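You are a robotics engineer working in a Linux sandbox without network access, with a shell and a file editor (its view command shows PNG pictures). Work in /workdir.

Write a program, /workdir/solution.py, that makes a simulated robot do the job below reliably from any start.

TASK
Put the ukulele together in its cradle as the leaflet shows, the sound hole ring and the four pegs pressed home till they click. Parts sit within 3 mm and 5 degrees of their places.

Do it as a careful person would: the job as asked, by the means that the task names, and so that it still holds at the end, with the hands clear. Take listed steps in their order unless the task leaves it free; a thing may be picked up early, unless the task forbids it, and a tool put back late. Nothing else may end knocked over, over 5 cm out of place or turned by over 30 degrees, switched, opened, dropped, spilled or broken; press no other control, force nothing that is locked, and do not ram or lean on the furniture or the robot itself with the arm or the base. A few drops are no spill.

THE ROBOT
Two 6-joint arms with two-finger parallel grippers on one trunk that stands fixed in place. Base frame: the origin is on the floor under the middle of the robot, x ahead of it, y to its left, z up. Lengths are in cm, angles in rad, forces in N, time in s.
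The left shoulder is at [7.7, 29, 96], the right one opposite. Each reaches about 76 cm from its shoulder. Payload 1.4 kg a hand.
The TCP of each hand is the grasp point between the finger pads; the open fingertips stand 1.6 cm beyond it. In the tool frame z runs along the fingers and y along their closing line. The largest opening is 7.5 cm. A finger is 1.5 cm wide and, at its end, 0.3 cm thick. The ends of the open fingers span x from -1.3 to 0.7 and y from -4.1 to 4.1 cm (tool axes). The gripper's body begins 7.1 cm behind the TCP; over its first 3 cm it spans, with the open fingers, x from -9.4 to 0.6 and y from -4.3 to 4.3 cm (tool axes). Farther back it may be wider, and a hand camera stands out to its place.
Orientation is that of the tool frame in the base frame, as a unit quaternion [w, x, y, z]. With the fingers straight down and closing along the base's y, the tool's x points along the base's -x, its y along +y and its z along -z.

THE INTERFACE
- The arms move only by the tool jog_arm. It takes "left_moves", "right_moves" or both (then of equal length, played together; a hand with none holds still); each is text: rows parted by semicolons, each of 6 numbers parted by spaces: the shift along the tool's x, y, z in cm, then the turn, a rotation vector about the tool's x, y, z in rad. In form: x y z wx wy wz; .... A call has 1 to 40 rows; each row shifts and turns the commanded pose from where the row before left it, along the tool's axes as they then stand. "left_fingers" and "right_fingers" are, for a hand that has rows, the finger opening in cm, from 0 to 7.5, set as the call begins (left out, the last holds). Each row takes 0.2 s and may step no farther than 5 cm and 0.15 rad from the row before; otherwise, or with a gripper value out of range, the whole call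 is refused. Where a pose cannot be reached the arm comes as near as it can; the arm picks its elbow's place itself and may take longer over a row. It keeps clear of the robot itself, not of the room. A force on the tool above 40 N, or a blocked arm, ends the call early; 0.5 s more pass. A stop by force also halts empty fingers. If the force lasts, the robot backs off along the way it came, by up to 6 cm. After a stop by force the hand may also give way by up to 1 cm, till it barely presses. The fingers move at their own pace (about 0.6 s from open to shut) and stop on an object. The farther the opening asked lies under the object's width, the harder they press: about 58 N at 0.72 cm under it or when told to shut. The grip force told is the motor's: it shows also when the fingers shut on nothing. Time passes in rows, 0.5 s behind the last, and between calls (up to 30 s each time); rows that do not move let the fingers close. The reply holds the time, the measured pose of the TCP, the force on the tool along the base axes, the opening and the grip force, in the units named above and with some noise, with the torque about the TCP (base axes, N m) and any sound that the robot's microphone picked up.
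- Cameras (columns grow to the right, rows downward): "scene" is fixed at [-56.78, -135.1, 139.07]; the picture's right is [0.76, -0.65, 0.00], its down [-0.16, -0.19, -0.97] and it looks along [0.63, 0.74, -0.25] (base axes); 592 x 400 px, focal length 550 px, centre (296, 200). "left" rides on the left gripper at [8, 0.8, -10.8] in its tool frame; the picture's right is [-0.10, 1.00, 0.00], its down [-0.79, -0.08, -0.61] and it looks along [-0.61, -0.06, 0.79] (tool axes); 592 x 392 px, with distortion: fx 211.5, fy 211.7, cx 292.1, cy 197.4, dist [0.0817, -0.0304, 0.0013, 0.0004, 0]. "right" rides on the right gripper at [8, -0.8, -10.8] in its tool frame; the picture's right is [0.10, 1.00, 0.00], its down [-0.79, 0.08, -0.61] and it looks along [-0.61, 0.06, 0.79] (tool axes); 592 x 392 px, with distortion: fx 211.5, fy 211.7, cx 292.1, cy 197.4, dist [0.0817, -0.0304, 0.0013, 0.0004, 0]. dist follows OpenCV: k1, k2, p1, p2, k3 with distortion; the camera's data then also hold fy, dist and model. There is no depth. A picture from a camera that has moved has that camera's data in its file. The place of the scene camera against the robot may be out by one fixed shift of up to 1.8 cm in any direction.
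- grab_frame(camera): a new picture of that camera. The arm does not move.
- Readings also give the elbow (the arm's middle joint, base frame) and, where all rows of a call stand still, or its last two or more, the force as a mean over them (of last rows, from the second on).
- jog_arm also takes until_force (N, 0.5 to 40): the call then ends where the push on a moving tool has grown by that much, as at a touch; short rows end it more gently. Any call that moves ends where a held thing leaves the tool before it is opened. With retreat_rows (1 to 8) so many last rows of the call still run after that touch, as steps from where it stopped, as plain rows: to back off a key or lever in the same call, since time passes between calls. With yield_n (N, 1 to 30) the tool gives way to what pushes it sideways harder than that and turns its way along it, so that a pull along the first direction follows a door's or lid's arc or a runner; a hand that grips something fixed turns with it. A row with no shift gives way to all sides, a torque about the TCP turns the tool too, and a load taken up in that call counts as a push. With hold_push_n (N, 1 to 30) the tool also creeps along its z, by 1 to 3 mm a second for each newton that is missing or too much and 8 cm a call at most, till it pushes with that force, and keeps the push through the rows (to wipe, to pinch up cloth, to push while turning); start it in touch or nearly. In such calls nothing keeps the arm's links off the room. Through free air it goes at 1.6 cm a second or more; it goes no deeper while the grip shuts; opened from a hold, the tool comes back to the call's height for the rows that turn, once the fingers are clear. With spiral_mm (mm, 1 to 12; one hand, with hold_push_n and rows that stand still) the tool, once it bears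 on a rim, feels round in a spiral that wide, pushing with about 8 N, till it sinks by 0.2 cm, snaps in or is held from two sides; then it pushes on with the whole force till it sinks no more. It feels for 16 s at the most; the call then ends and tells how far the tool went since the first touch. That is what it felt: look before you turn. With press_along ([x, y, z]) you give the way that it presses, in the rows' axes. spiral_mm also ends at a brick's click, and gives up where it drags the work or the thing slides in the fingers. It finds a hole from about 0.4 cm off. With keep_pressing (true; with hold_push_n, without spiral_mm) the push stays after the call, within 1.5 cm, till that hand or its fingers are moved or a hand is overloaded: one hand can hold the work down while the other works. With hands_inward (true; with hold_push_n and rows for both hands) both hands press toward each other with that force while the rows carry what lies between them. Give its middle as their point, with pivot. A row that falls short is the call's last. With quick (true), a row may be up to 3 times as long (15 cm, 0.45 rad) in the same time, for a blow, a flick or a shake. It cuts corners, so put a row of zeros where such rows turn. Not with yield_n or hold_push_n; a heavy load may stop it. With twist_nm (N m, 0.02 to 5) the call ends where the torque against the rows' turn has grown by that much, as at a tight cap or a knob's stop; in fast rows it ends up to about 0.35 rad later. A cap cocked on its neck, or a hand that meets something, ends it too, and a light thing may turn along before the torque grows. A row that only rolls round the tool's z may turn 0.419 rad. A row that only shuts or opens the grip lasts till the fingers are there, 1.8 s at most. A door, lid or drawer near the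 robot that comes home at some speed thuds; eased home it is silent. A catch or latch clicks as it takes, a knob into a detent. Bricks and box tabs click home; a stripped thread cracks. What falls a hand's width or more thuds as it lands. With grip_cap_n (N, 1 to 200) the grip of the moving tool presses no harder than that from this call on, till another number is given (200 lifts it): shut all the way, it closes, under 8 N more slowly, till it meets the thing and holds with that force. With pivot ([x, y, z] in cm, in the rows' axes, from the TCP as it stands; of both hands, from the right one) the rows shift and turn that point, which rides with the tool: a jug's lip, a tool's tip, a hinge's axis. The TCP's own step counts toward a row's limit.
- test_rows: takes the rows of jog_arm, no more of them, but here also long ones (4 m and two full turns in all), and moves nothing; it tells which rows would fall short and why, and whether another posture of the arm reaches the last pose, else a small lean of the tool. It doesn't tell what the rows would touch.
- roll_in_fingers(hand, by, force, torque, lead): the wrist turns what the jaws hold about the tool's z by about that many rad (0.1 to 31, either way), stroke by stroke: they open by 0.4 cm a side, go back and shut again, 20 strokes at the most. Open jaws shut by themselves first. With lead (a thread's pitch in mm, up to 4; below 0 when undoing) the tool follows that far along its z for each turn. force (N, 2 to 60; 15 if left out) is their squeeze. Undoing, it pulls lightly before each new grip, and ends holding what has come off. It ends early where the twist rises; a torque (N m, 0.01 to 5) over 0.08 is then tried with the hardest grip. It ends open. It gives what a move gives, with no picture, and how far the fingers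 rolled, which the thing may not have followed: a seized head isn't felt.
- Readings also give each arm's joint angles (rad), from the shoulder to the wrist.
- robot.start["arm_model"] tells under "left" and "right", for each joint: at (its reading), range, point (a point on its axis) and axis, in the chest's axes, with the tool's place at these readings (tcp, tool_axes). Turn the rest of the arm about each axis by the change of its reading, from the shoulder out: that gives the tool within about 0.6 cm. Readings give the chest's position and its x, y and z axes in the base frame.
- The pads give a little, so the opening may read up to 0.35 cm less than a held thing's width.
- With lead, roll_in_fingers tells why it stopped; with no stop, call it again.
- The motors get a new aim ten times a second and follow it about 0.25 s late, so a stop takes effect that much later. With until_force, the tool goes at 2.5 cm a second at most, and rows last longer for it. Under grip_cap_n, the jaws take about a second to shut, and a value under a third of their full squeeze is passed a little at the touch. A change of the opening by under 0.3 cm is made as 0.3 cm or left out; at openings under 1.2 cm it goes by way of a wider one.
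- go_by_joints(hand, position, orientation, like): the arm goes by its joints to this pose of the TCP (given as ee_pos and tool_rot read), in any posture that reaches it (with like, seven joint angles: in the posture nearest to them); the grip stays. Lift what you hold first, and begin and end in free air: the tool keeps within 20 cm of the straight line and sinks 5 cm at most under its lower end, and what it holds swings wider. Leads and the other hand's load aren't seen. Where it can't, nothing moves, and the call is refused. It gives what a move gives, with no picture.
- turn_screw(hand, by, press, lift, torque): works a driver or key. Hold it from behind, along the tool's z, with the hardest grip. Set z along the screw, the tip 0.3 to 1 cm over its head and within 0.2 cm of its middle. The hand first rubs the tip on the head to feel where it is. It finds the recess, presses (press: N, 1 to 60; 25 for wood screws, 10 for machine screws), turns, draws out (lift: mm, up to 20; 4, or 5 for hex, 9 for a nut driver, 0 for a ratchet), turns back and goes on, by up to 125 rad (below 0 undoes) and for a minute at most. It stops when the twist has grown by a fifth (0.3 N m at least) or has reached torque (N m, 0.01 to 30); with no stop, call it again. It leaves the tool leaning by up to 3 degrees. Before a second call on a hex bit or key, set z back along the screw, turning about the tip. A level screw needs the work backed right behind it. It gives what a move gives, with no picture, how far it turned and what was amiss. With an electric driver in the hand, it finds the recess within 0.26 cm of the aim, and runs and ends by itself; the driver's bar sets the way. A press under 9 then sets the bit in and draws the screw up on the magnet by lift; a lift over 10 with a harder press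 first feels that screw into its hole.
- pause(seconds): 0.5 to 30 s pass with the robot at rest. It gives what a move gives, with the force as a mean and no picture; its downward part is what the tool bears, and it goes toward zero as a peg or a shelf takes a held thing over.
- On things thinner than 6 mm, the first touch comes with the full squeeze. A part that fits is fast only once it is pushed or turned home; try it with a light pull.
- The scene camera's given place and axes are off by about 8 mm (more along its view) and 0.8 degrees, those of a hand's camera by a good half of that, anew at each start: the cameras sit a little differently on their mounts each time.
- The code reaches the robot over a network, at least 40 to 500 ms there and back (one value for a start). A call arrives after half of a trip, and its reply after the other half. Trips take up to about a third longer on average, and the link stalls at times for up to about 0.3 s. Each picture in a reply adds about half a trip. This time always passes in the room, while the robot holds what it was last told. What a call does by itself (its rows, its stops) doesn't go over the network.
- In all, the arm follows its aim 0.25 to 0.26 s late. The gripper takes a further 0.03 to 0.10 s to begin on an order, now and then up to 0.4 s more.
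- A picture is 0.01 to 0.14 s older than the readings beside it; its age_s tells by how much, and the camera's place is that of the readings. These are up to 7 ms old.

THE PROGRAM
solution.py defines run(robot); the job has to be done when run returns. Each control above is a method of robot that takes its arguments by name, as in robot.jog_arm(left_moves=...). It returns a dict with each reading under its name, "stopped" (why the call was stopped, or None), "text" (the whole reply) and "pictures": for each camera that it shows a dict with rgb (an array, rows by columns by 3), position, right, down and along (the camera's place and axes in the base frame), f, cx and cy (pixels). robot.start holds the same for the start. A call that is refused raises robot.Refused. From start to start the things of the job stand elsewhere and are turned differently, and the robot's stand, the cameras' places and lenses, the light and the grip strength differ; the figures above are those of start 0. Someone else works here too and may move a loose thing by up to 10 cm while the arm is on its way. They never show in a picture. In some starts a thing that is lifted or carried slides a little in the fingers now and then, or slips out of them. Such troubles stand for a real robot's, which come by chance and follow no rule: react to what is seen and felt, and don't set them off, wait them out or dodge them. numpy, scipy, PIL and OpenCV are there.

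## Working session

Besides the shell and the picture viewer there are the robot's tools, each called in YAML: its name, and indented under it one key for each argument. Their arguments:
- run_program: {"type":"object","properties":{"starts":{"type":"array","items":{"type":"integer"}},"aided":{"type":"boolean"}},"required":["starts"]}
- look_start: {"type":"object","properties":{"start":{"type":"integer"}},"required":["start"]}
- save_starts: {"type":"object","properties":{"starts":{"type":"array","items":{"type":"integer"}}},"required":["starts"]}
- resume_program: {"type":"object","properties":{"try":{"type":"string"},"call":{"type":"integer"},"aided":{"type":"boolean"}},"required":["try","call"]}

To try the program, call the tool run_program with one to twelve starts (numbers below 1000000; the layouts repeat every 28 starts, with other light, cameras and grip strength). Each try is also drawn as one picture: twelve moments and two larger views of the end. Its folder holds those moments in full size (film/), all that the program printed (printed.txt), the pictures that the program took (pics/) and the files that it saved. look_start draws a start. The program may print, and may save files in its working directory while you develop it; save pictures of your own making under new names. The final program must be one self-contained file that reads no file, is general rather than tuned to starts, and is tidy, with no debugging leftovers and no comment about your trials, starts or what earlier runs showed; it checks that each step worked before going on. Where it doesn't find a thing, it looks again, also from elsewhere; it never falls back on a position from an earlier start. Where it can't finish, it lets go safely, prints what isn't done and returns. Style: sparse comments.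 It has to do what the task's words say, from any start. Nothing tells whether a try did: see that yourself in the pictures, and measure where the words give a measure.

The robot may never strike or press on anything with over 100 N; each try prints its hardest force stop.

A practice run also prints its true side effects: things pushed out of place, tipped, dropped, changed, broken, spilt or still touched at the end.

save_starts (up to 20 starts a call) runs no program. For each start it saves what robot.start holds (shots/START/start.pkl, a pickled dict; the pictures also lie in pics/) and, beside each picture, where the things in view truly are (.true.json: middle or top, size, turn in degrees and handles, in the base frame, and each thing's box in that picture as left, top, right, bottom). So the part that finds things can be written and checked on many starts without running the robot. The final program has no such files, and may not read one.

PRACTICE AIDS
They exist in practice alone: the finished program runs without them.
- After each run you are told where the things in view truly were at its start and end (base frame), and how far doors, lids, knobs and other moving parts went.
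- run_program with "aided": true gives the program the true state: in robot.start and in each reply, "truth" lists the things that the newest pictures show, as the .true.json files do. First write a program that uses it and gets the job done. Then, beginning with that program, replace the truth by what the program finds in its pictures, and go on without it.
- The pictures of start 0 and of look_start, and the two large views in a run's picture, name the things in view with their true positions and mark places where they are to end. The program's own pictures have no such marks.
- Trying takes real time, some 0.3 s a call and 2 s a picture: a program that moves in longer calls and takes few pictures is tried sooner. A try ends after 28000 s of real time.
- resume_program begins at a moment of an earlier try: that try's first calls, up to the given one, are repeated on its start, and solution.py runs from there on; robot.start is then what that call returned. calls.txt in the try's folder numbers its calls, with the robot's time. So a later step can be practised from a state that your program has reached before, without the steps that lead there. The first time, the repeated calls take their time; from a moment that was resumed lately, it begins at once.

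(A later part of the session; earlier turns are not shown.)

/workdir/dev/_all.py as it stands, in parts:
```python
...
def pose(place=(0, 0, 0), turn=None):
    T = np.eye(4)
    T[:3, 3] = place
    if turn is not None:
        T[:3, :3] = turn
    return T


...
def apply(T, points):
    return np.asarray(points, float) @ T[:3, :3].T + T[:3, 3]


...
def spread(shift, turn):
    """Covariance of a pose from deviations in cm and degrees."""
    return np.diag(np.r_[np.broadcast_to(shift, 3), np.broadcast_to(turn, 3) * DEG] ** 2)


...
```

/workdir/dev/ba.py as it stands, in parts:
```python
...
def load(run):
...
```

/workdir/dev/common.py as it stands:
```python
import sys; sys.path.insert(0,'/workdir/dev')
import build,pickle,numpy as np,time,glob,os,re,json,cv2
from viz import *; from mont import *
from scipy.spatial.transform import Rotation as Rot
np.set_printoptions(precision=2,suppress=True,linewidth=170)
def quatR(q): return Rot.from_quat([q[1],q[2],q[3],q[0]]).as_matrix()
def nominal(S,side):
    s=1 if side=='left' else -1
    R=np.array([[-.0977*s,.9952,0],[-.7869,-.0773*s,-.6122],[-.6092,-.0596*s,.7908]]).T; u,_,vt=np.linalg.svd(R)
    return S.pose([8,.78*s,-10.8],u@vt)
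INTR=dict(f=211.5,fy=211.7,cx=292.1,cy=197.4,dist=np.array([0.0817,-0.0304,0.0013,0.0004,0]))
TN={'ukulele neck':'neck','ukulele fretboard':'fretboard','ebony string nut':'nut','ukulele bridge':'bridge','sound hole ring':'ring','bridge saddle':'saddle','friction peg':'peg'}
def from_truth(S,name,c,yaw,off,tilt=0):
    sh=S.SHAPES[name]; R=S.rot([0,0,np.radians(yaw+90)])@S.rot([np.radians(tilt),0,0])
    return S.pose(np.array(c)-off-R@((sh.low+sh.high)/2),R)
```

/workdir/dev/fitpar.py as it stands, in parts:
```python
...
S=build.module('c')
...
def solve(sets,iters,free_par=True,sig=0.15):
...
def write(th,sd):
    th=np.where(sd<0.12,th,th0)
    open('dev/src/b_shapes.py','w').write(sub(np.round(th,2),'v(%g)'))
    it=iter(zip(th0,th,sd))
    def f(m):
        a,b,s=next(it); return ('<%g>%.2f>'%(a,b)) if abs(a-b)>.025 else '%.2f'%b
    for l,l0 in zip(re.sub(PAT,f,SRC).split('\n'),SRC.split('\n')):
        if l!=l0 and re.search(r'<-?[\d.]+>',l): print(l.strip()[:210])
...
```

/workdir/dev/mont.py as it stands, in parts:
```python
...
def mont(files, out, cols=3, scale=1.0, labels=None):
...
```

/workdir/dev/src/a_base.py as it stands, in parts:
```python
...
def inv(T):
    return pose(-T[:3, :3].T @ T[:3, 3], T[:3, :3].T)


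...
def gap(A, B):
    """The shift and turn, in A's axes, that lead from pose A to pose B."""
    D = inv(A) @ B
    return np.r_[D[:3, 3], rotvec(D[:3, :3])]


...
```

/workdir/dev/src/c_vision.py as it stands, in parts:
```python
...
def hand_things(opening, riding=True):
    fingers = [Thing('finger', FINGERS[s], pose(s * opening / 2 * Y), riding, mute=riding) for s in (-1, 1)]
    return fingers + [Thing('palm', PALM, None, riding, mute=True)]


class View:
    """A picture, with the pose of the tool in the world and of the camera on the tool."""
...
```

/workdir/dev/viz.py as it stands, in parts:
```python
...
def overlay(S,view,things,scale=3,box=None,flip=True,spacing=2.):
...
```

run_program:
  starts: [4,10,7]

```text
start 4: the program ran to its end; ended at 24 s after 18 calls; force stops 0; side effects: none; picture: runs/011_start4/film.png
truly, at the start (base frame, cm): ukulele neck middle [41.5, -14.2, 77.2], turned -90.0 degrees; ukulele fretboard middle [40.0, 30.0, 76.0], turned -90.0 degrees; ebony string nut middle [54.5, 38.5, 76.2], turned -90.0 degrees; ukulele bridge middle [40.4, 8.3, 75.4], turned -95.0 degrees; bridge saddle middle [70.4, 41.8, 74.5], turned -60.0 degrees; sound hole ring middle [57.8, 43.5, 75.4], turned -87.0 degrees; friction peg middle [51.3, -30.0, 76.5], turned 0.0 degrees; friction peg middle [55.5, -30.0, 76.5], turned 0.0 degrees; friction peg middle [59.7, -30.0, 76.5], turned 0.0 degrees; friction peg middle [63.9, -30.0, 76.5], turned 0.0 degrees; blue patch plug middle [60.5, 48.2, 74.7], turned -90.0 degrees; blue patch plug middle [60.5, 52.4, 74.7], turned -90.0 degrees; yellow patch plug middle [60.5, -44.4, 74.7], turned -90.0 degrees; green patch plug middle [60.5, -48.6, 74.7], turned -90.0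 degrees; yellow patch plug middle [60.5, -40.2, 74.7], turned -90.0 degrees; red patch plug middle [60.5, 56.6, 74.7], turned -90.0 degrees
truly, at the end (base frame, cm): ukulele neck middle [41.5, -14.2, 77.2], turned -90.0 degrees; ukulele fretboard middle [40.0, 30.0, 76.0], turned -90.0 degrees; ukulele bridge middle [40.4, 8.3, 75.4], turned -95.0 degrees; sound hole ring middle [57.8, 43.5, 75.4], turned -87.0 degrees; friction peg middle [51.3, -30.0, 76.5], turned 0.0 degrees; friction peg middle [55.5, -30.0, 76.5], turned 0.0 degrees; friction peg middle [59.7, -30.0, 76.5], turned 0.0 degrees; friction peg middle [63.9, -30.0, 76.5], turned 0.0 degrees

start 10: the program ran to its end; ended at 25 s after 18 calls; force stops 0; side effects: none; picture: runs/011_start10/film.png
truly, at the start (base frame, cm): ukulele neck middle [46.5, -19.2, 77.2], turned -90.0 degrees; ukulele fretboard middle [45.0, 25.0, 76.0], turned -90.0 degrees; ebony string nut middle [59.5, 33.5, 76.2], turned -90.0 degrees; ukulele bridge middle [43.9, 5.3, 75.4], turned 67.0 degrees; bridge saddle middle [67.0, 33.5, 76.2], turned -90.0 degrees; sound hole ring middle [52.8, 36.9, 75.4], turned 7.0 degrees; friction peg middle [56.3, -35.0, 76.5], turned 0.0 degrees; friction peg middle [60.5, -35.0, 76.5], turned 0.0 degrees; friction peg middle [64.7, -35.0, 76.5], turned 0.0 degrees; friction peg middle [68.9, -35.0, 76.5], turned 0.0 degrees
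truly, at the end (base frame, cm): ukulele neck middle [46.5, -19.2, 77.2], turned -90.0 degrees; ukulele fretboard middle [45.0, 25.0, 76.0], turned -90.0 degrees; ebony string nut middle [59.5, 33.5, 76.2], turned -90.0 degrees; ukulele bridge middle [43.9, 5.3, 75.4], turned 67.0 degrees; sound hole ring middle [52.8, 36.9, 75.4], turned 7.0 degrees; friction peg middle [56.3, -35.0, 76.5], turned 0.0 degrees; friction peg middle [60.5, -35.0, 76.5], turned 0.0 degrees; friction peg middle [64.7, -35.0, 76.5], turned 0.0 degrees; friction peg middle [68.9, -35.0, 76.5], turned 0.0 degrees

start 7: the program ran to its end; ended at 21 s after 18 calls; force stops 0; side effects: none; picture: runs/011_start7/film.png
truly, at the start (base frame, cm): ukulele neck middle [46.5, -14.2, 77.2], turned -90.0 degrees; ukulele fretboard middle [45.0, 30.0, 76.0], turned -90.0 degrees; ebony string nut middle [59.5, 38.5, 76.2], turned -90.0 degrees; ukulele bridge middle [59.5, -0.4, 75.4], turned 11.0 degrees; sound hole ring middle [59.4, 43.9, 75.4], turned -155.0 degrees; friction peg middle [56.3, -30.0, 76.5], turned 0.0 degrees; friction peg middle [60.5, -30.0, 76.5], turned 0.0 degrees; friction peg middle [64.7, -30.0, 76.5], turned 0.0 degrees; friction peg middle [68.9, -30.0, 76.5], turned 0.0 degrees
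truly, at the end (base frame, cm): ukulele neck middle [46.5, -14.2, 77.2], turned -90.0 degrees; ukulele fretboard middle [45.0, 30.0, 76.0], turned -90.0 degrees; ebony string nut middle [59.5, 38.5, 76.2], turned -90.0 degrees; ukulele bridge middle [59.5, -0.4, 75.4], turned 11.0 degrees; sound hole ring middle [59.4, 43.9, 75.4], turned -155.0 degrees; friction peg middle [56.3, -30.0, 76.5], turned 0.0 degrees; friction peg middle [60.5, -30.0, 76.5], turned 0.0 degrees; friction peg middle [64.7, -30.0, 76.5], turned 0.0 degrees; friction peg middle [68.9, -30.0, 76.5], turned 0.0 degrees
```

```bash
cd /workdir; cat > dev/run_fing.py <<'E'
from fitpar import *
sets=[]
def add(pic,side,op):
    v=S.View(pic,nominal(S,side),np.eye(4)); v.T0=v.T; v.C0=v.cov=S.spread(.3,.25)
    th=S.hand_things(op,False)
    for t,k in zip(th,('f-1','f1',None)): t.key=k
    v.fit(th,[v],(14,8,4)); return v,th,[v]
for d in sorted(glob.glob('shots/*')):
    s=pickle.load(open(d+'/start.pkl','rb'))
    for side in('left','right'): sets.append(add(s['pictures'][side],side,7.5))
n0=len(sets)
for r in sorted(glob.glob('runs/01[123]*')):
    V=load(r)
    for n,v in V.items(): sets.append(add(dict(INTR,rgb=v['rgb']),v['side'],v['last'][v['side']+'_opening']))
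if len(sys.argv)>1:
    th,sd=solve(sets,(4,3,2,2),sig=0.2); write(th,sd*0)
G=np.array([S.gap(S.pose(v.T0[:3,3]),S.pose(v.T[:3,3],v.T[:3,:3]@v.T0[:3,:3].T)) for v,_,_ in sets]); G[:,3:]/=S.DEG
print(G[:n0].mean(0),G[:n0].std(0),np.abs(G).max(0))
tip=np.array([S.apply(v.T0@S.inv(v.T),[0,0,1])-[0,0,1] for v,_,_ in sets]); print(tip[:n0].mean(0)); print(tip[n0:].reshape(-1,12))
mont([overlay(S,v,t,2,(120,40,480,250)) for v,t,_ in [sets[i] for i in(0,n0,n0+2,n0+3)]],'dev/m.png',2)
E
python3 dev/run_fing.py 1
```

```text
4 21177 met 0.918 rms 0.247
3 22095 met 0.92 rms 0.235
2 22150 met 0.92 rms 0.227
2 22136 met 0.92 rms 0.227
cuts = ((<1.6>1.49>, <0.4>0.62>, -0.58, -0.01, 0.26), (<-1.1>-1.13>, <0.5>0.61>, <-2.8>-2.84>, <0>0.05>, <0.7>0.73>), (-5.5, .6, <-6.3>-6.25>, <0>0.38>, <2.3>2.56>))
[-0.08  0.01  0.02 -0.03 -0.    0.01] [0.38 0.28 0.44 0.18 0.08 0.11] [0.95 0.67 1.67 0.5  0.21 0.3 ]
[ 0.08 -0.02 -0.01]
[[-0.34 -0.52  0.21 -0.35 -0.53  0.22 -0.28 -0.52  0.1  -0.15 -0.5  -0.1 ]
 [-0.02 -0.46  0.37 -0.04 -0.46  0.37  0.03 -0.47  0.26  0.14 -0.47  0.07]
 [-0.1   0.3  -0.52 -0.24  0.3  -0.71  0.51  0.29  0.13  0.5   0.29  0.15]
 [ 0.14  0.5   0.    0.15  0.5  -0.02  0.19  0.49 -0.09  0.2   0.49 -0.1 ]
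 [-0.04 -0.19  0.47 -0.04 -0.18  0.45  0.03 -0.17  0.33  0.13 -0.16  0.14]
 [-0.04  0.33 -0.03 -0.03  0.33 -0.04  0.02  0.32 -0.14  0.01  0.32 -0.11]]
```

```bash
cd /workdir; ls; ls dev dev/src; cat dev/src/a_base.py
```

```text
dev
pics
runs
shots
solution.py
start0
dev:
__pycache__
_all.py
ba.py
build.py
common.py
fing.py
fitfing.py
fitpar.py
m.png
m2.png
mont.py
ortho.py
pts.py
run_fing.py
src
t1.py
tab.py
views.pkl
viz.py
xlib.py

dev/src:
a_base.py
b_shapes.py
c_vision.py
"""Assembles the ukulele kit.

Lengths are in cm. The world frame is the work board's: its origin lies on the board under the
middle of the body, x points away from the robot, y to the body's tail, z up.
"""
import itertools

import cv2
import numpy as np
from scipy.spatial import ConvexHull, cKDTree
from scipy.spatial.transform import Rotation

DEG = np.pi / 180
X, Y, Z = np.eye(3)


def rot(vector):
    return Rotation.from_rotvec(vector).as_matrix()


def rotvec(matrix):
    return Rotation.from_matrix(matrix).as_rotvec()


def pose(place=(0, 0, 0), turn=None):
    T = np.eye(4)
    T[:3, 3] = place
    if turn is not None:
        T[:3, :3] = turn
    return T


def inv(T):
    return pose(-T[:3, :3].T @ T[:3, 3], T[:3, :3].T)


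def step(d):
    return pose(d[:3], rot(d[3:]))


def gap(A, B):
    """The shift and turn, in A's axes, that lead from pose A to pose B."""
    D = inv(A) @ B
    return np.r_[D[:3, 3], rotvec(D[:3, :3])]


def apply(T, points):
    return np.asarray(points, float) @ T[:3, :3].T + T[:3, 3]


def shifted(T, by):
    return pose(T[:3, 3] + by, T[:3, :3])


def norm(vectors):
    return np.linalg.norm(vectors, axis=-1)


def unit(vectors):
    return vectors / (norm(vectors)[..., None] + 1e-12)


def spread(shift, turn):
    """Covariance of a pose from deviations in cm and degrees."""
    return np.diag(np.r_[np.broadcast_to(shift, 3), np.broadcast_to(turn, 3) * DEG] ** 2)
```

```bash
cd /workdir/dev; cat src/b_shapes.py; cat src/c_vision.py
```

```text
# ---------------------------------------------------------------- shapes

FELT, WOOD, ROSE, BONE, BLACK, MAPLE, CREAM, TABLE, BRASS, HAND, DARK, ROOM = range(12)
COLOURS = np.array([(70, 100, 125), (160, 92, 48), (78, 50, 42), (205, 200, 185), (28, 27, 28),
                    (175, 142, 95), (200, 175, 130), (122, 92, 64), (140, 112, 45), (42, 39, 37),
                    (30, 16, 10), (140, 125, 100)], float)


def area_vector(loop):
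    return np.cross(loop, np.roll(loop, -1, -2)).sum(-2) / 2


def level(outline, z):
    return np.c_[outline, np.full(len(outline), z)]


def circle(radius, x=0., y=0., n=12):
    a = (np.arange(n) + .5) * 2 * np.pi / n
    return np.c_[np.cos(a), np.sin(a)] * radius * (1 + 3.3 / n ** 2) + (x, y)


def rectangle(x0, x1, y0, y1):
    return np.array([(x0, y0), (x1, y0), (x1, y1), (x0, y1)], float)


def mirrored(half):
    half = np.array(half, float)
    return np.r_[half, half[::-1] * (-1, 1)]


def rounded(line):
    pairs = np.stack([.75 * line[:-1] + .25 * line[1:], .25 * line[:-1] + .75 * line[1:]], 1)
    return np.r_[line[:1], pairs.reshape(-1, 2)[1:-1], line[-1:]]


class Shape:
    """A solid as flat faces, with the edges between them."""

    def __init__(self):
        self.faces, self.edges = [], []

    def loft(self, rings, material, bore=None):
        rings = np.array(rings, float)
        axis = unit(area_vector(rings[0]))
        if axis @ (rings[-1] - rings[0]).sum(0) < 0:
            rings, axis = rings[:, ::-1], -axis
        walls = [rings]
        if bore is not None:
            bore = np.array(bore, float)
            walls.append(bore[:, ::-1] if area_vector(bore[0]) @ axis > 0 else bore)
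        self.faces.append(([w[0][::-1] for w in walls], -axis, material))
        self.faces.append(([w[-1] for w in walls], axis, material))
        for w in walls:
            ahead = np.roll(w, -1, 1)
            quads = np.stack([w[:-1], ahead[:-1], ahead[1:], w[1:]], 2)
            normals = unit(area_vector(quads))
            self.faces += [([q], n, material) for q, n in zip(quads.reshape(-1, 4, 3), normals.reshape(-1, 3))]
            cap = np.broadcast_to(axis, normals[:1].shape)
            around = np.stack([w, ahead, np.r_[-cap, normals], np.r_[normals, cap]], 2)
            along = np.stack([w[:-1], w[1:], np.roll(normals, 1, 1), normals], 2)
            self.edges += [around.reshape(-1, 4, 3), along.reshape(-1, 4, 3)]
        return self

    def prism(self, outline, z0, z1, material, bore=None):
        bore = None if bore is None else [level(bore, z0), level(bore, z1)]
        return self.loft([level(outline, z0), level(outline, z1)], material, bore)

    def box(self, x0, x1, y0, y1, z0, z1, material):
        return self.prism(rectangle(x0, x1, y0, y1), z0, z1, material)

    def pin(self, x, y, z):
        return self.loft([level(circle(r, x, y, 8), z + h) for r, h in ((v(0.2), 0), (v(0.2), v(0.33)), (v(0.1), v(0.55)))], BONE)

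    def mark(self, loop, normal, material, hole=None):
        loops = [l if (area_vector(l) @ normal > 0) == (k == 0) else l[::-1]
                 for k, l in enumerate([loop] if hole is None else [loop, hole])]
        loops = [l + .004 * normal for l in loops]
        self.faces.append((loops, normal, material))
        for l in loops:
            self.edges.append(np.stack([l, np.roll(l, -1, 0), 0 * l + normal, 0 * l - normal], 1))
        return self

    def done(self):
        fans = [[(f[0][0], a, b) for l in f for a, b in zip(l, np.roll(l, -1, 0))][1:] if len(f) > 1 else
                [(f[0][0], a, b) for a, b in zip(f[0][1:-1], f[0][2:])] for f, _, _ in self.faces]
        self.triangles = np.array([t for fan in fans for t in fan])
        self.counts = np.array([len(fan) for fan in fans])
        self.centres = np.array([f[0].mean(0) for f, _, _ in self.faces])
        self.normals = np.array([n for _, n, _ in self.faces])
        self.materials = np.array([m for _, _, m in self.faces])
        self.edges = np.concatenate(self.edges)
        self.sharp = (self.edges[:, 2] * self.edges[:, 3]).sum(1) < .65
        self.low, self.high = self.edges[:, :2].min((0, 1)), self.edges[:, :2].max((0, 1))
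        return self

    def cast(self, origin, rays):
        """Depth and face number where rays from one point first meet the solid."""
        depth, face = np.full(len(rays), np.inf), np.zeros(len(rays), int)
        ends = (np.array([self.low - .01, self.high + .01]) - origin)[:, None] / (rays + 1e-12)
        near = np.flatnonzero(ends.max(0).min(1) > np.maximum(ends.min(0).max(1), 0))
        height = ((self.centres - origin) * self.normals).sum(1)
        front = np.flatnonzero(height < 0)
        if len(near) and len(front):
            corners = self.triangles[np.repeat(height < 0, self.counts)] - origin
            sides = np.cross(corners, np.roll(corners, -1, 1))
            volume = (sides[:, 0] * corners[:, 2]).sum(1)
            sign = np.where(abs(volume) > 1e-9, np.sign(volume), 0)
            sides, d = (sides * sign[:, None, None]).astype(np.float32), rays[near].T.astype(np.float32)
            inside = (sides[:, 0] @ d >= 0) & (sides[:, 1] @ d >= 0) & (sides[:, 2] @ d >= 0)
            starts = np.cumsum(self.counts[front]) - self.counts[front]
            f, r = np.nonzero(np.add.reduceat(inside * sign.astype(np.int8)[:, None], starts, dtype=np.int8))
            f, r = front[f], near[r]
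            t = abs(height[f] / ((self.normals[f] * rays[r]).sum(1) - 1e-12))
            order = np.argsort(-t)
            depth[r[order]], face[r[order]] = t[order], f[order]
        return depth, face


TOP = 5.6
TABLE_Z = -.9
SOUND_HOLE_Y = v(-3.6)
BRIDGE_PIN = (v(2.8), v(5.15))
NECK_PINS = (v(-3.2), v(-14.9))
NECK_DEPTH = v(4.15)
GROOVE = (v(-17.9), v(-18.45))
HEAD_HALF = 2.3
PEG_HOLES = v(-21.2) + v(-2.1) * np.arange(4)
PEG_HOLE_Z = v(-0.95)
PEG_RESTS = -6.7 + 4.2 * np.arange(4)


def board_shape():
    return Shape().box(-22.5, 9.5, -54, 26, v(-0.15), 0, FELT).box(-22.45, 9.45, -53.95, 25.95, TABLE_Z, -.15, TABLE).done()


def table_shape():
    return Shape().box(v(-29), 50, -80, 52, TABLE_Z - 3, TABLE_Z, TABLE).done()


def body_shape():
    side = rounded(np.array([
        (.5, v(12)), (2, v(11.9)), (3.6, v(11.55)), (5, v(10.9)), (v(6.35), 9.8), (v(7.35), 8.4), (v(7.9), 6.8),
        (v(8.05), 5.2), (v(7.85), 3.5), (v(7.2), 1.8), (v(6.3), 0), (v(5.5), -1.4), (v(5.2), -2.7), (v(5.4), -4.2),
        (v(5.8), -6), (v(6.1), -7.8), (v(5.9), -9.2), (v(5.25), -10.4), (4.1, v(-11.4)), (2.8, v(-11.95)), (2, -12)]))
    s = Shape().prism(mirrored(side), 0, TOP - NECK_DEPTH, WOOD)
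    s.prism(mirrored(np.r_[side, [(v(0.85), -12), (v(1.2), v(-10.47))]]), TOP - NECK_DEPTH, TOP, WOOD)
    s.mark(level(circle(v(2.12), 0, SOUND_HOLE_Y, 24), TOP), Z, DARK)
    return s.pin(BRIDGE_PIN[0], BRIDGE_PIN[1], TOP).pin(-BRIDGE_PIN[0], BRIDGE_PIN[1], TOP).done()


def cradle_shape():
    s, height, radius = Shape(), v(2), v(0.7)
    for x, y in ((v(6.1), v(-2.2)), (v(5.5), v(-11.45)), (v(6.8), v(10.7))):
        s.prism(circle(radius, x, y), 0, height, MAPLE).prism(circle(radius, -x, y), 0, height, MAPLE)
    return s.done()


def crutch_shape(x, y0, y1, outer, inner, seat, top):
    outline = mirrored([(outer, 0), (outer, top), (inner, top), (inner, seat)]) + (x, 0)
    return Shape().loft([level(outline, y)[:, [0, 2, 1]] for y in (y0, y1)], MAPLE).done()


def peg_rests_shape():
    s, fork = Shape(), mirrored([(v(0.8), 0), (v(0.8), v(1.6)), (v(0.35), v(1.6)), (.3, 1.3)])
    y0, y1, half, y2, y3, top = v(-45.45), v(-46.2), v(0.35), v(-49.9), v(-51.3), v(1.25)
    for x in PEG_RESTS:
        s.loft([level(fork + (x, 0), y)[:, [0, 2, 1]] for y in (y0, y1)], MAPLE)
        s.box(x - half, x + half, y3, y2, 0, top, MAPLE)
    return s.done()


def holder_shape(x, length):
    return Shape().box(x - length, x + length, 20.5 - v(0.8), 20.5 + v(0.8), 0, v(1.15), MAPLE).done()


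def rails_shape():
    return Shape().box(-19.5, -16.5, 19, 20, 0, .8, MAPLE).box(-19.5, -16.5, 3.5, 4.5, 0, .8, MAPLE).done()


def neck_shape():
    """Origin: the middle of the shoulder's top edge."""
    def section(y, half, side, depth, foot, top=0.):
        return level(mirrored([(half, top), (half, -side), (.8 * half + .2 * foot, -.4 * side - .6 * depth), (foot, -depth)]), y)[:, [0, 2, 1]]

    wide, narrow, thick, floor = v(2.17), v(1.76), v(1.9), v(-0.4)
    half = lambda y: wide + (narrow - wide) * y / GROOVE[0]
    s = Shape().loft([section(0, wide, v(2), NECK_DEPTH, v(0.9)), section(-1.5, half(-1.5), v(2), NECK_DEPTH, v(0.9)),
                      section(-3.2, half(-3.2), v(1), v(2.3), v(0.9)), section(-5, half(-5), v(0.9), v(1.9), v(0.9)),
                      section(GROOVE[0], narrow, v(0.9), v(1.7), v(0.8))], WOOD)
    s.prism(mirrored([(v(1.15), 1.5), (v(0.78), 0)]), -NECK_DEPTH, 0, WOOD)
    s.box(-narrow, narrow, GROOVE[1], GROOVE[0], -thick, floor, WOOD)
    head = mirrored([(narrow, GROOVE[1]), (HEAD_HALF, v(-19.6)), (HEAD_HALF, v(-29.05)), (v(0.9), -30)])
    half_slot, y0, y1 = v(1.17), v(-20.3), v(-28.45)
    s.prism(head, -thick, 0, WOOD, mirrored([(half_slot - .25, y0), (half_slot, y0 - .25), (half_slot, y1 + .25), (half_slot - .25, y1)]))
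    for k, y in enumerate(PEG_HOLES):
        for side in (-1, 1):
            ring = lambda r: level(circle(r, y, PEG_HOLE_Z), side * HEAD_HALF)[:, [2, 0, 1]]
            s.mark(ring(v(0.35)), side * X, DARK)
            if (k % 2 == 0) == (side < 0):
                s.mark(ring(v(0.58)), side * X, BRASS, ring(.36))
    return s.pin(0, NECK_PINS[0], 0).pin(0, NECK_PINS[1], 0).done()


def fretboard_shape():
    """Origin: on the underside, over the neck's origin."""
    end, top = v(-17.8), v(0.45)
    s = Shape().prism(mirrored([(v(2.3), end + 21), (v(1.8), end)]), 0, top, ROSE)
    for y in NECK_PINS:
        s.mark(level(circle(v(0.26), 0, y), top), Z, DARK)
    return s.done()


def strip_shape(length, thickness, material):
    return Shape().box(-length / 2, length / 2, -thickness / 2, thickness / 2, 0, 1.1, material).done()


def ring_shape():
    """Origin: the middle of the flange's underside."""
    top, foot, inner = v(0.3), v(-0.8), circle(v(1.78), n=28)
    s = Shape().prism(circle(2.8, n=28), 0, top, BONE, inner).prism(circle(v(2.08), n=28), foot, 0, BONE, inner)
    return s.mark(level(circle(v(2.37), n=28), top), Z, BLACK, level(circle(v(2.2), n=28), top)).done()


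def bridge_shape():
    """Origin: on the underside, between the pin holes."""
    top, y0, y1 = v(0.75), v(-1.1), v(1.1)
    s = Shape().prism(mirrored([(3.25, y0), (3.4, y0 + .15), (3.4, y1 - .15), (3.25, y1)]), 0, top, ROSE)
    s.box(-v(2.3), v(2.3), v(0.25), v(0.95), top, v(0.95), CREAM)
    s.mark(level(rectangle(-v(2.25), v(2.25), v(-0.68), v(-0.32)), top), Z, DARK)
    for x in (-BRIDGE_PIN[0], BRIDGE_PIN[0]):
        s.mark(level(circle(v(0.26), x, 0), top), Z, DARK)
    return s.done()


def peg_shape():
    """Origin: the tip; the peg points along x."""
    turned = ((0, v(0.15)), (v(-0.4), v(0.29)), (v(-4.2), v(0.31)), (v(-4.25), v(0.53)), (v(-4.6), v(0.53)), (-5.1, v(0.35)))
    s = Shape().loft([level(circle(r), x)[:, [2, 0, 1]] for x, r in turned], BLACK)
    button = mirrored([(v(0.35), v(-5.1)), (.95, v(-5.7)), (.95, v(-6.85)), (v(0.45), -7.3)])[:, ::-1]
    return s.prism(button, -v(0.33), v(0.33), BONE).done()


def finger_shape(side):
    """In the tool's axes, with the pad at y = 0."""
    cuts = ((v(1.49), v(0.62), v(-0.58), v(-0.01), v(0.26)), (v(-1.13), v(0.61), v(-2.84), v(0.05), v(0.73)), (-5.5, .6, v(-6.25), v(0.38), v(2.56)))
    return Shape().loft([level(rectangle(back, front, side * pad, side * thick), z) for z, front, back, pad, thick in cuts], HAND).done()


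def palm_shape():
    s = Shape().box(-9.4, .9, -7, 7, -10, -5, HAND)
    return s.prism(circle(3.2, -4.4), -20, -10, HAND).done()


FIXTURES = dict(
    table=table_shape(), board=board_shape(), body=body_shape(), cradle=cradle_shape(),
    neck_rest=crutch_shape(0, v(-26.05), v(-28.05), v(2.95), v(2.3), v(3.9), v(4.9)),
    neck_stand=crutch_shape(-16.5, v(-32.1), v(-34.1), v(2.95), v(2.3), v(2.45), v(3.45)),
    peg_rests=peg_rests_shape(), nut_holder=holder_shape(-3.5, v(2.3)), saddle_holder=holder_shape(4, v(2.7)),
    rails=rails_shape())
SHAPES = dict(neck=neck_shape(), fretboard=fretboard_shape(), nut=strip_shape(3.6, v(0.5), BLACK), ring=ring_shape(),
              bridge=bridge_shape(), saddle=strip_shape(4.4, v(0.3), BONE), peg=peg_shape())
FINGERS = {side: finger_shape(side) for side in (-1, 1)}
PALM = palm_shape()
# ---------------------------------------------------------------- seeing

class Thing:
    """A shape at a pose in the world or, while it rides with a hand, in that hand's tool frame."""

    def __init__(self, name, shape, T=None, riding=False, mute=False):
        self.name, self.shape, self.riding, self.mute = name, shape, riding, mute
        self.T = np.eye(4) if T is None else T
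        self.cov = None


def hand_things(opening, riding=True):
    fingers = [Thing('finger', FINGERS[s], pose(s * opening / 2 * Y), riding, mute=riding) for s in (-1, 1)]
    return fingers + [Thing('palm', PALM, None, riding, mute=True)]


class View:
    """A picture, with the pose of the tool in the world and of the camera on the tool."""

    def __init__(self, picture, T, mount):
        self.rgb = picture['rgb'].astype(np.float32)
        self.f = np.array([picture['f'], picture.get('fy', picture['f'])])
        self.centre = np.array([picture['cx'], picture['cy']])
        self.dist = picture.get('dist', np.zeros(5))
        self.T, self.mount, self.cov = T, mount, None

    def frame(self, thing):
        """From the thing's axes to the camera's."""
        return inv(self.mount if thing.riding else self.T @ self.mount) @ thing.T

    def pixels(self, u):
        k1, k2, p1, p2, k3 = self.dist
        x, y = u[..., 0], u[..., 1]
        r = np.minimum(x * x + y * y, 3.2)
        bent = np.stack([x * k + 2 * p1 * x * y + p2 * (r + 2 * x * x), y * k + p1 * (r + 2 * y * y) + 2 * p2 * x * y], -1)
        return bent * self.f + self.centre

    def within(self, u, margin=3):
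        p = self.pixels(u)
        return ((p > margin) & (p < np.array(self.rgb.shape[1::-1]) - 1 - margin)).all(-1)

    def colours(self, u):
        return cv2.remap(self.rgb, self.pixels(u).astype(np.float32), None, cv2.INTER_CUBIC, borderMode=cv2.BORDER_REPLICATE)

    def cast(self, things, u):
        """Depth, thing number, material and expected colour along rays of the camera."""
        rays = np.c_[u, np.ones(len(u))]
        depth, owner = np.full(len(u), np.inf), np.full(len(u), -1)
        material, upward = np.full(len(u), ROOM), np.ones(len(u))
        up = (self.T @ self.mount)[2, :3]
        for k, thing in enumerate(things):
            F = self.frame(thing)
            d, face = thing.shape.cast(inv(F)[:3, 3], rays @ F[:3, :3])
            hit = d < depth
            depth[hit], owner[hit], material[hit] = d[hit], k, thing.shape.materials[face[hit]]
            upward[hit] = thing.shape.normals[face[hit]] @ F[:3, :3].T @ up
        return depth, owner, material, COLOURS[material] * (.68 + .32 * upward)[:, None]

    def outline(self, things, spacing=3., only=None):
        """Points on the edges that should show, with the step in colour expected across each."""
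        found = []
        for k, thing in enumerate(things):
            if thing.mute or (only is not None and thing not in only):
                continue
            F, edges = self.frame(thing), thing.shape.edges
            facing = (edges[:, 2:] * (inv(F)[:3, 3] - edges[:, :1])).sum(2) > 0
            index = np.flatnonzero(np.where(thing.shape.sharp, facing.any(1), facing[:, 0] != facing[:, 1]))
            a, b = apply(F, edges[index, 0]), apply(F, edges[index, 1])
            pieces = np.ceil(norm(b - a) / 2).astype(int)
            e = np.repeat(np.arange(len(a)), pieces)
            start = (np.arange(len(e)) - np.repeat(np.cumsum(pieces) - pieces, pieces)) / pieces[e]
            p = a[e] + start[:, None] * (b - a)[e]
            q = p + (b - a)[e] / pieces[e, None]
            length = norm(p[:, :2] / np.maximum(p[:, 2:], 1) - q[:, :2] / np.maximum(q[:, 2:], 1)) * self.f[0]
            length *= (np.minimum(p[:, 2], q[:, 2]) > 2) & (norm(p[:, :2] + q[:, :2]) < 1.9 * (p[:, 2] + q[:, 2]))
            total = np.r_[0, np.cumsum(length)]
            at = np.arange(spacing / 2, total[-1], spacing * (2 if norm(thing.shape.high - thing.shape.low) > 60 else 1))
            i = np.searchsorted(total, at) - 1
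            share = start[i] + (at - total[i]) / length[i] / pieces[e[i]]
            e = e[i]
            found.append(np.c_[np.full(len(e), k), index[e], share, a[e] + share[:, None] * (b - a)[e], (b - a)[e]])
        found = np.concatenate(found) if found else np.zeros((0, 9))
        found = found[self.within(found[:, 3:5] / found[:, 5:6])]
        owner, point, along = found[:, 0].astype(int), found[:, 3:6], found[:, 6:]
        u = point[:, :2] / point[:, 2:]
        across = unit((along[:, :2] - u * along[:, 2:])[:, ::-1] * (1, -1))
        offset = across * .15 / self.f[0]
        depth, hit, material, colour = (v.reshape(2, len(u), *v.shape[1:]) for v in self.cast(things, np.r_[u - offset, u + offset]))
        change, ahead = colour[1] - colour[0], point[:, 2] - depth
        keep = (ahead.max(0) < .02 * point[:, 2]) & ((hit == owner) & (ahead > -.04 * point[:, 2])).any(0) & (norm(change) > 24)
        trust = np.where(material[0] == material[1], .4, 1.) * np.where((material == ROOM).any(0), .4, 1.)
        return dict(owner=owner[keep], edge=found[keep, 1].astype(int), share=found[keep, 2], point=point[keep], u=u[keep],
                    across=across[keep], change=change[keep], trust=trust[keep])

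    def profiles(self, line, reach):
        """How well the picture shows the expected step, at half pixels across each edge point."""
        s = np.arange(-reach - 1, reach + 1.25, .5)
        u = line['u'][:, None] + s[:, None] * line['across'][:, None] / self.f[0]
        side = line['across'][:, None, ::-1] * (1, -1) * .8 / self.f[0]
        colour = (self.colours(u - side) + self.colours(u) + self.colours(u + side)) / 3
        slope = (colour[:, 4:] - colour[:, :-4]) / 2
        size = norm(line['change'])[:, None]
        alike = np.maximum((slope * line['change'][:, None]).sum(2) / size, 0)
        return s[2:-2], alike / size * 6 * (alike / (norm(slope) + 1e-6)) ** 2 * self.within(u[:, 2:-2], 1)

    def matches(self, line, reach):
        """Offsets and strengths of the likeliest places of each edge point."""
        s, response = self.profiles(line, reach)
        before, here, after = response[:, :-2], response[:, 1:-1], response[:, 2:]
        peak = (here > before) & (here >= after) & (here > .15)
        place = s[1:-1] + .25 * (before - after) / np.minimum(before - 2 * here + after, -1e-6)
        best = np.argsort(-here * peak, 1)[:, :4]
        strength = np.minimum(np.take_along_axis(here * peak, best, 1), 1.2) ** 1.5
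        return np.where(strength > 0, np.take_along_axis(place, best, 1), 0), strength

    def slopes(self, things, line, point, free):
        """Pixels across each edge point for a unit of each free pose's shift and turn."""
        u = point[:, :2] / point[:, 2:]
        g = np.c_[line['across'], -(line['across'] * u).sum(1)] * self.f[0] / point[:, 2:]
        riding = np.array([t.riding for t in things])[line['owner']]
        blocks = []
        for body in free:
            F = inv(self.mount) if body is self else self.frame(body)
            local = g @ F[:3, :3]
            acts = -1. * ~riding if body is self else line['owner'] == things.index(body)
            blocks.append(np.c_[local, np.cross(apply(inv(F), point), local)] * acts[:, None])
        return np.concatenate(blocks, 1)

    def fit(self, things, free, reaches=(6, 3), only=None, spacing=3.):
        """Moves the free poses (things, and the view itself) till the edges lie on the picture's.

        Returns for each thing the share of its edge points that the picture bears out, and their number.
        """
        prior = [body.T for body in free]
        firmness = np.zeros((6 * len(free), 6 * len(free)))
        for k, body in enumerate(free):
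            firmness[6 * k:6 * k + 6, 6 * k:6 * k + 6] = np.linalg.inv(body.cov)
        for reach in reaches:
            line = self.outline(things, spacing * (1.6 if reach > 8 else 1), only)
            if len(line['u']) < 6:
                return {thing: (0., 0) for thing in things}
            place, strength = self.matches(line, reach)
            J = self.slopes(things, line, line['point'], free)
            off = np.concatenate([gap(T, body.T) for T, body in zip(prior, free)])
            d = np.zeros(len(off))
            for width in np.r_[np.geomspace(reach / 2, max(reach / 8, .7), 6), max(reach / 8, .7)]:
                rest = place - (J @ d)[:, None]
                w = strength * np.exp(-.5 * (rest / width) ** 2)
                w *= line['trust'][:, None] / (w.sum(1, keepdims=True) + .25) / (1 + width ** 2 / 2)
                H = (J.T * w.sum(1)) @ J + firmness
                d = np.linalg.solve(H, J.T @ (w * place).sum(1) - firmness @ off)
            for k, body in enumerate(free):
                body.T = body.T @ step(d[6 * k:6 * k + 6])
        cov = np.linalg.inv(H)
        for k, body in enumerate(free):
            body.cov = cov[6 * k:6 * k + 6, 6 * k:6 * k + 6]
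        met = ((abs(place - (J @ d)[:, None]) < 1.2) & (strength > .12)).any(1) * line['trust']
        count = np.bincount(line['owner'], line['trust'], len(things))
        share = np.bincount(line['owner'], met, len(things)) / np.maximum(count, 1e-6)
        return dict(zip(things, zip(share, count)))
```

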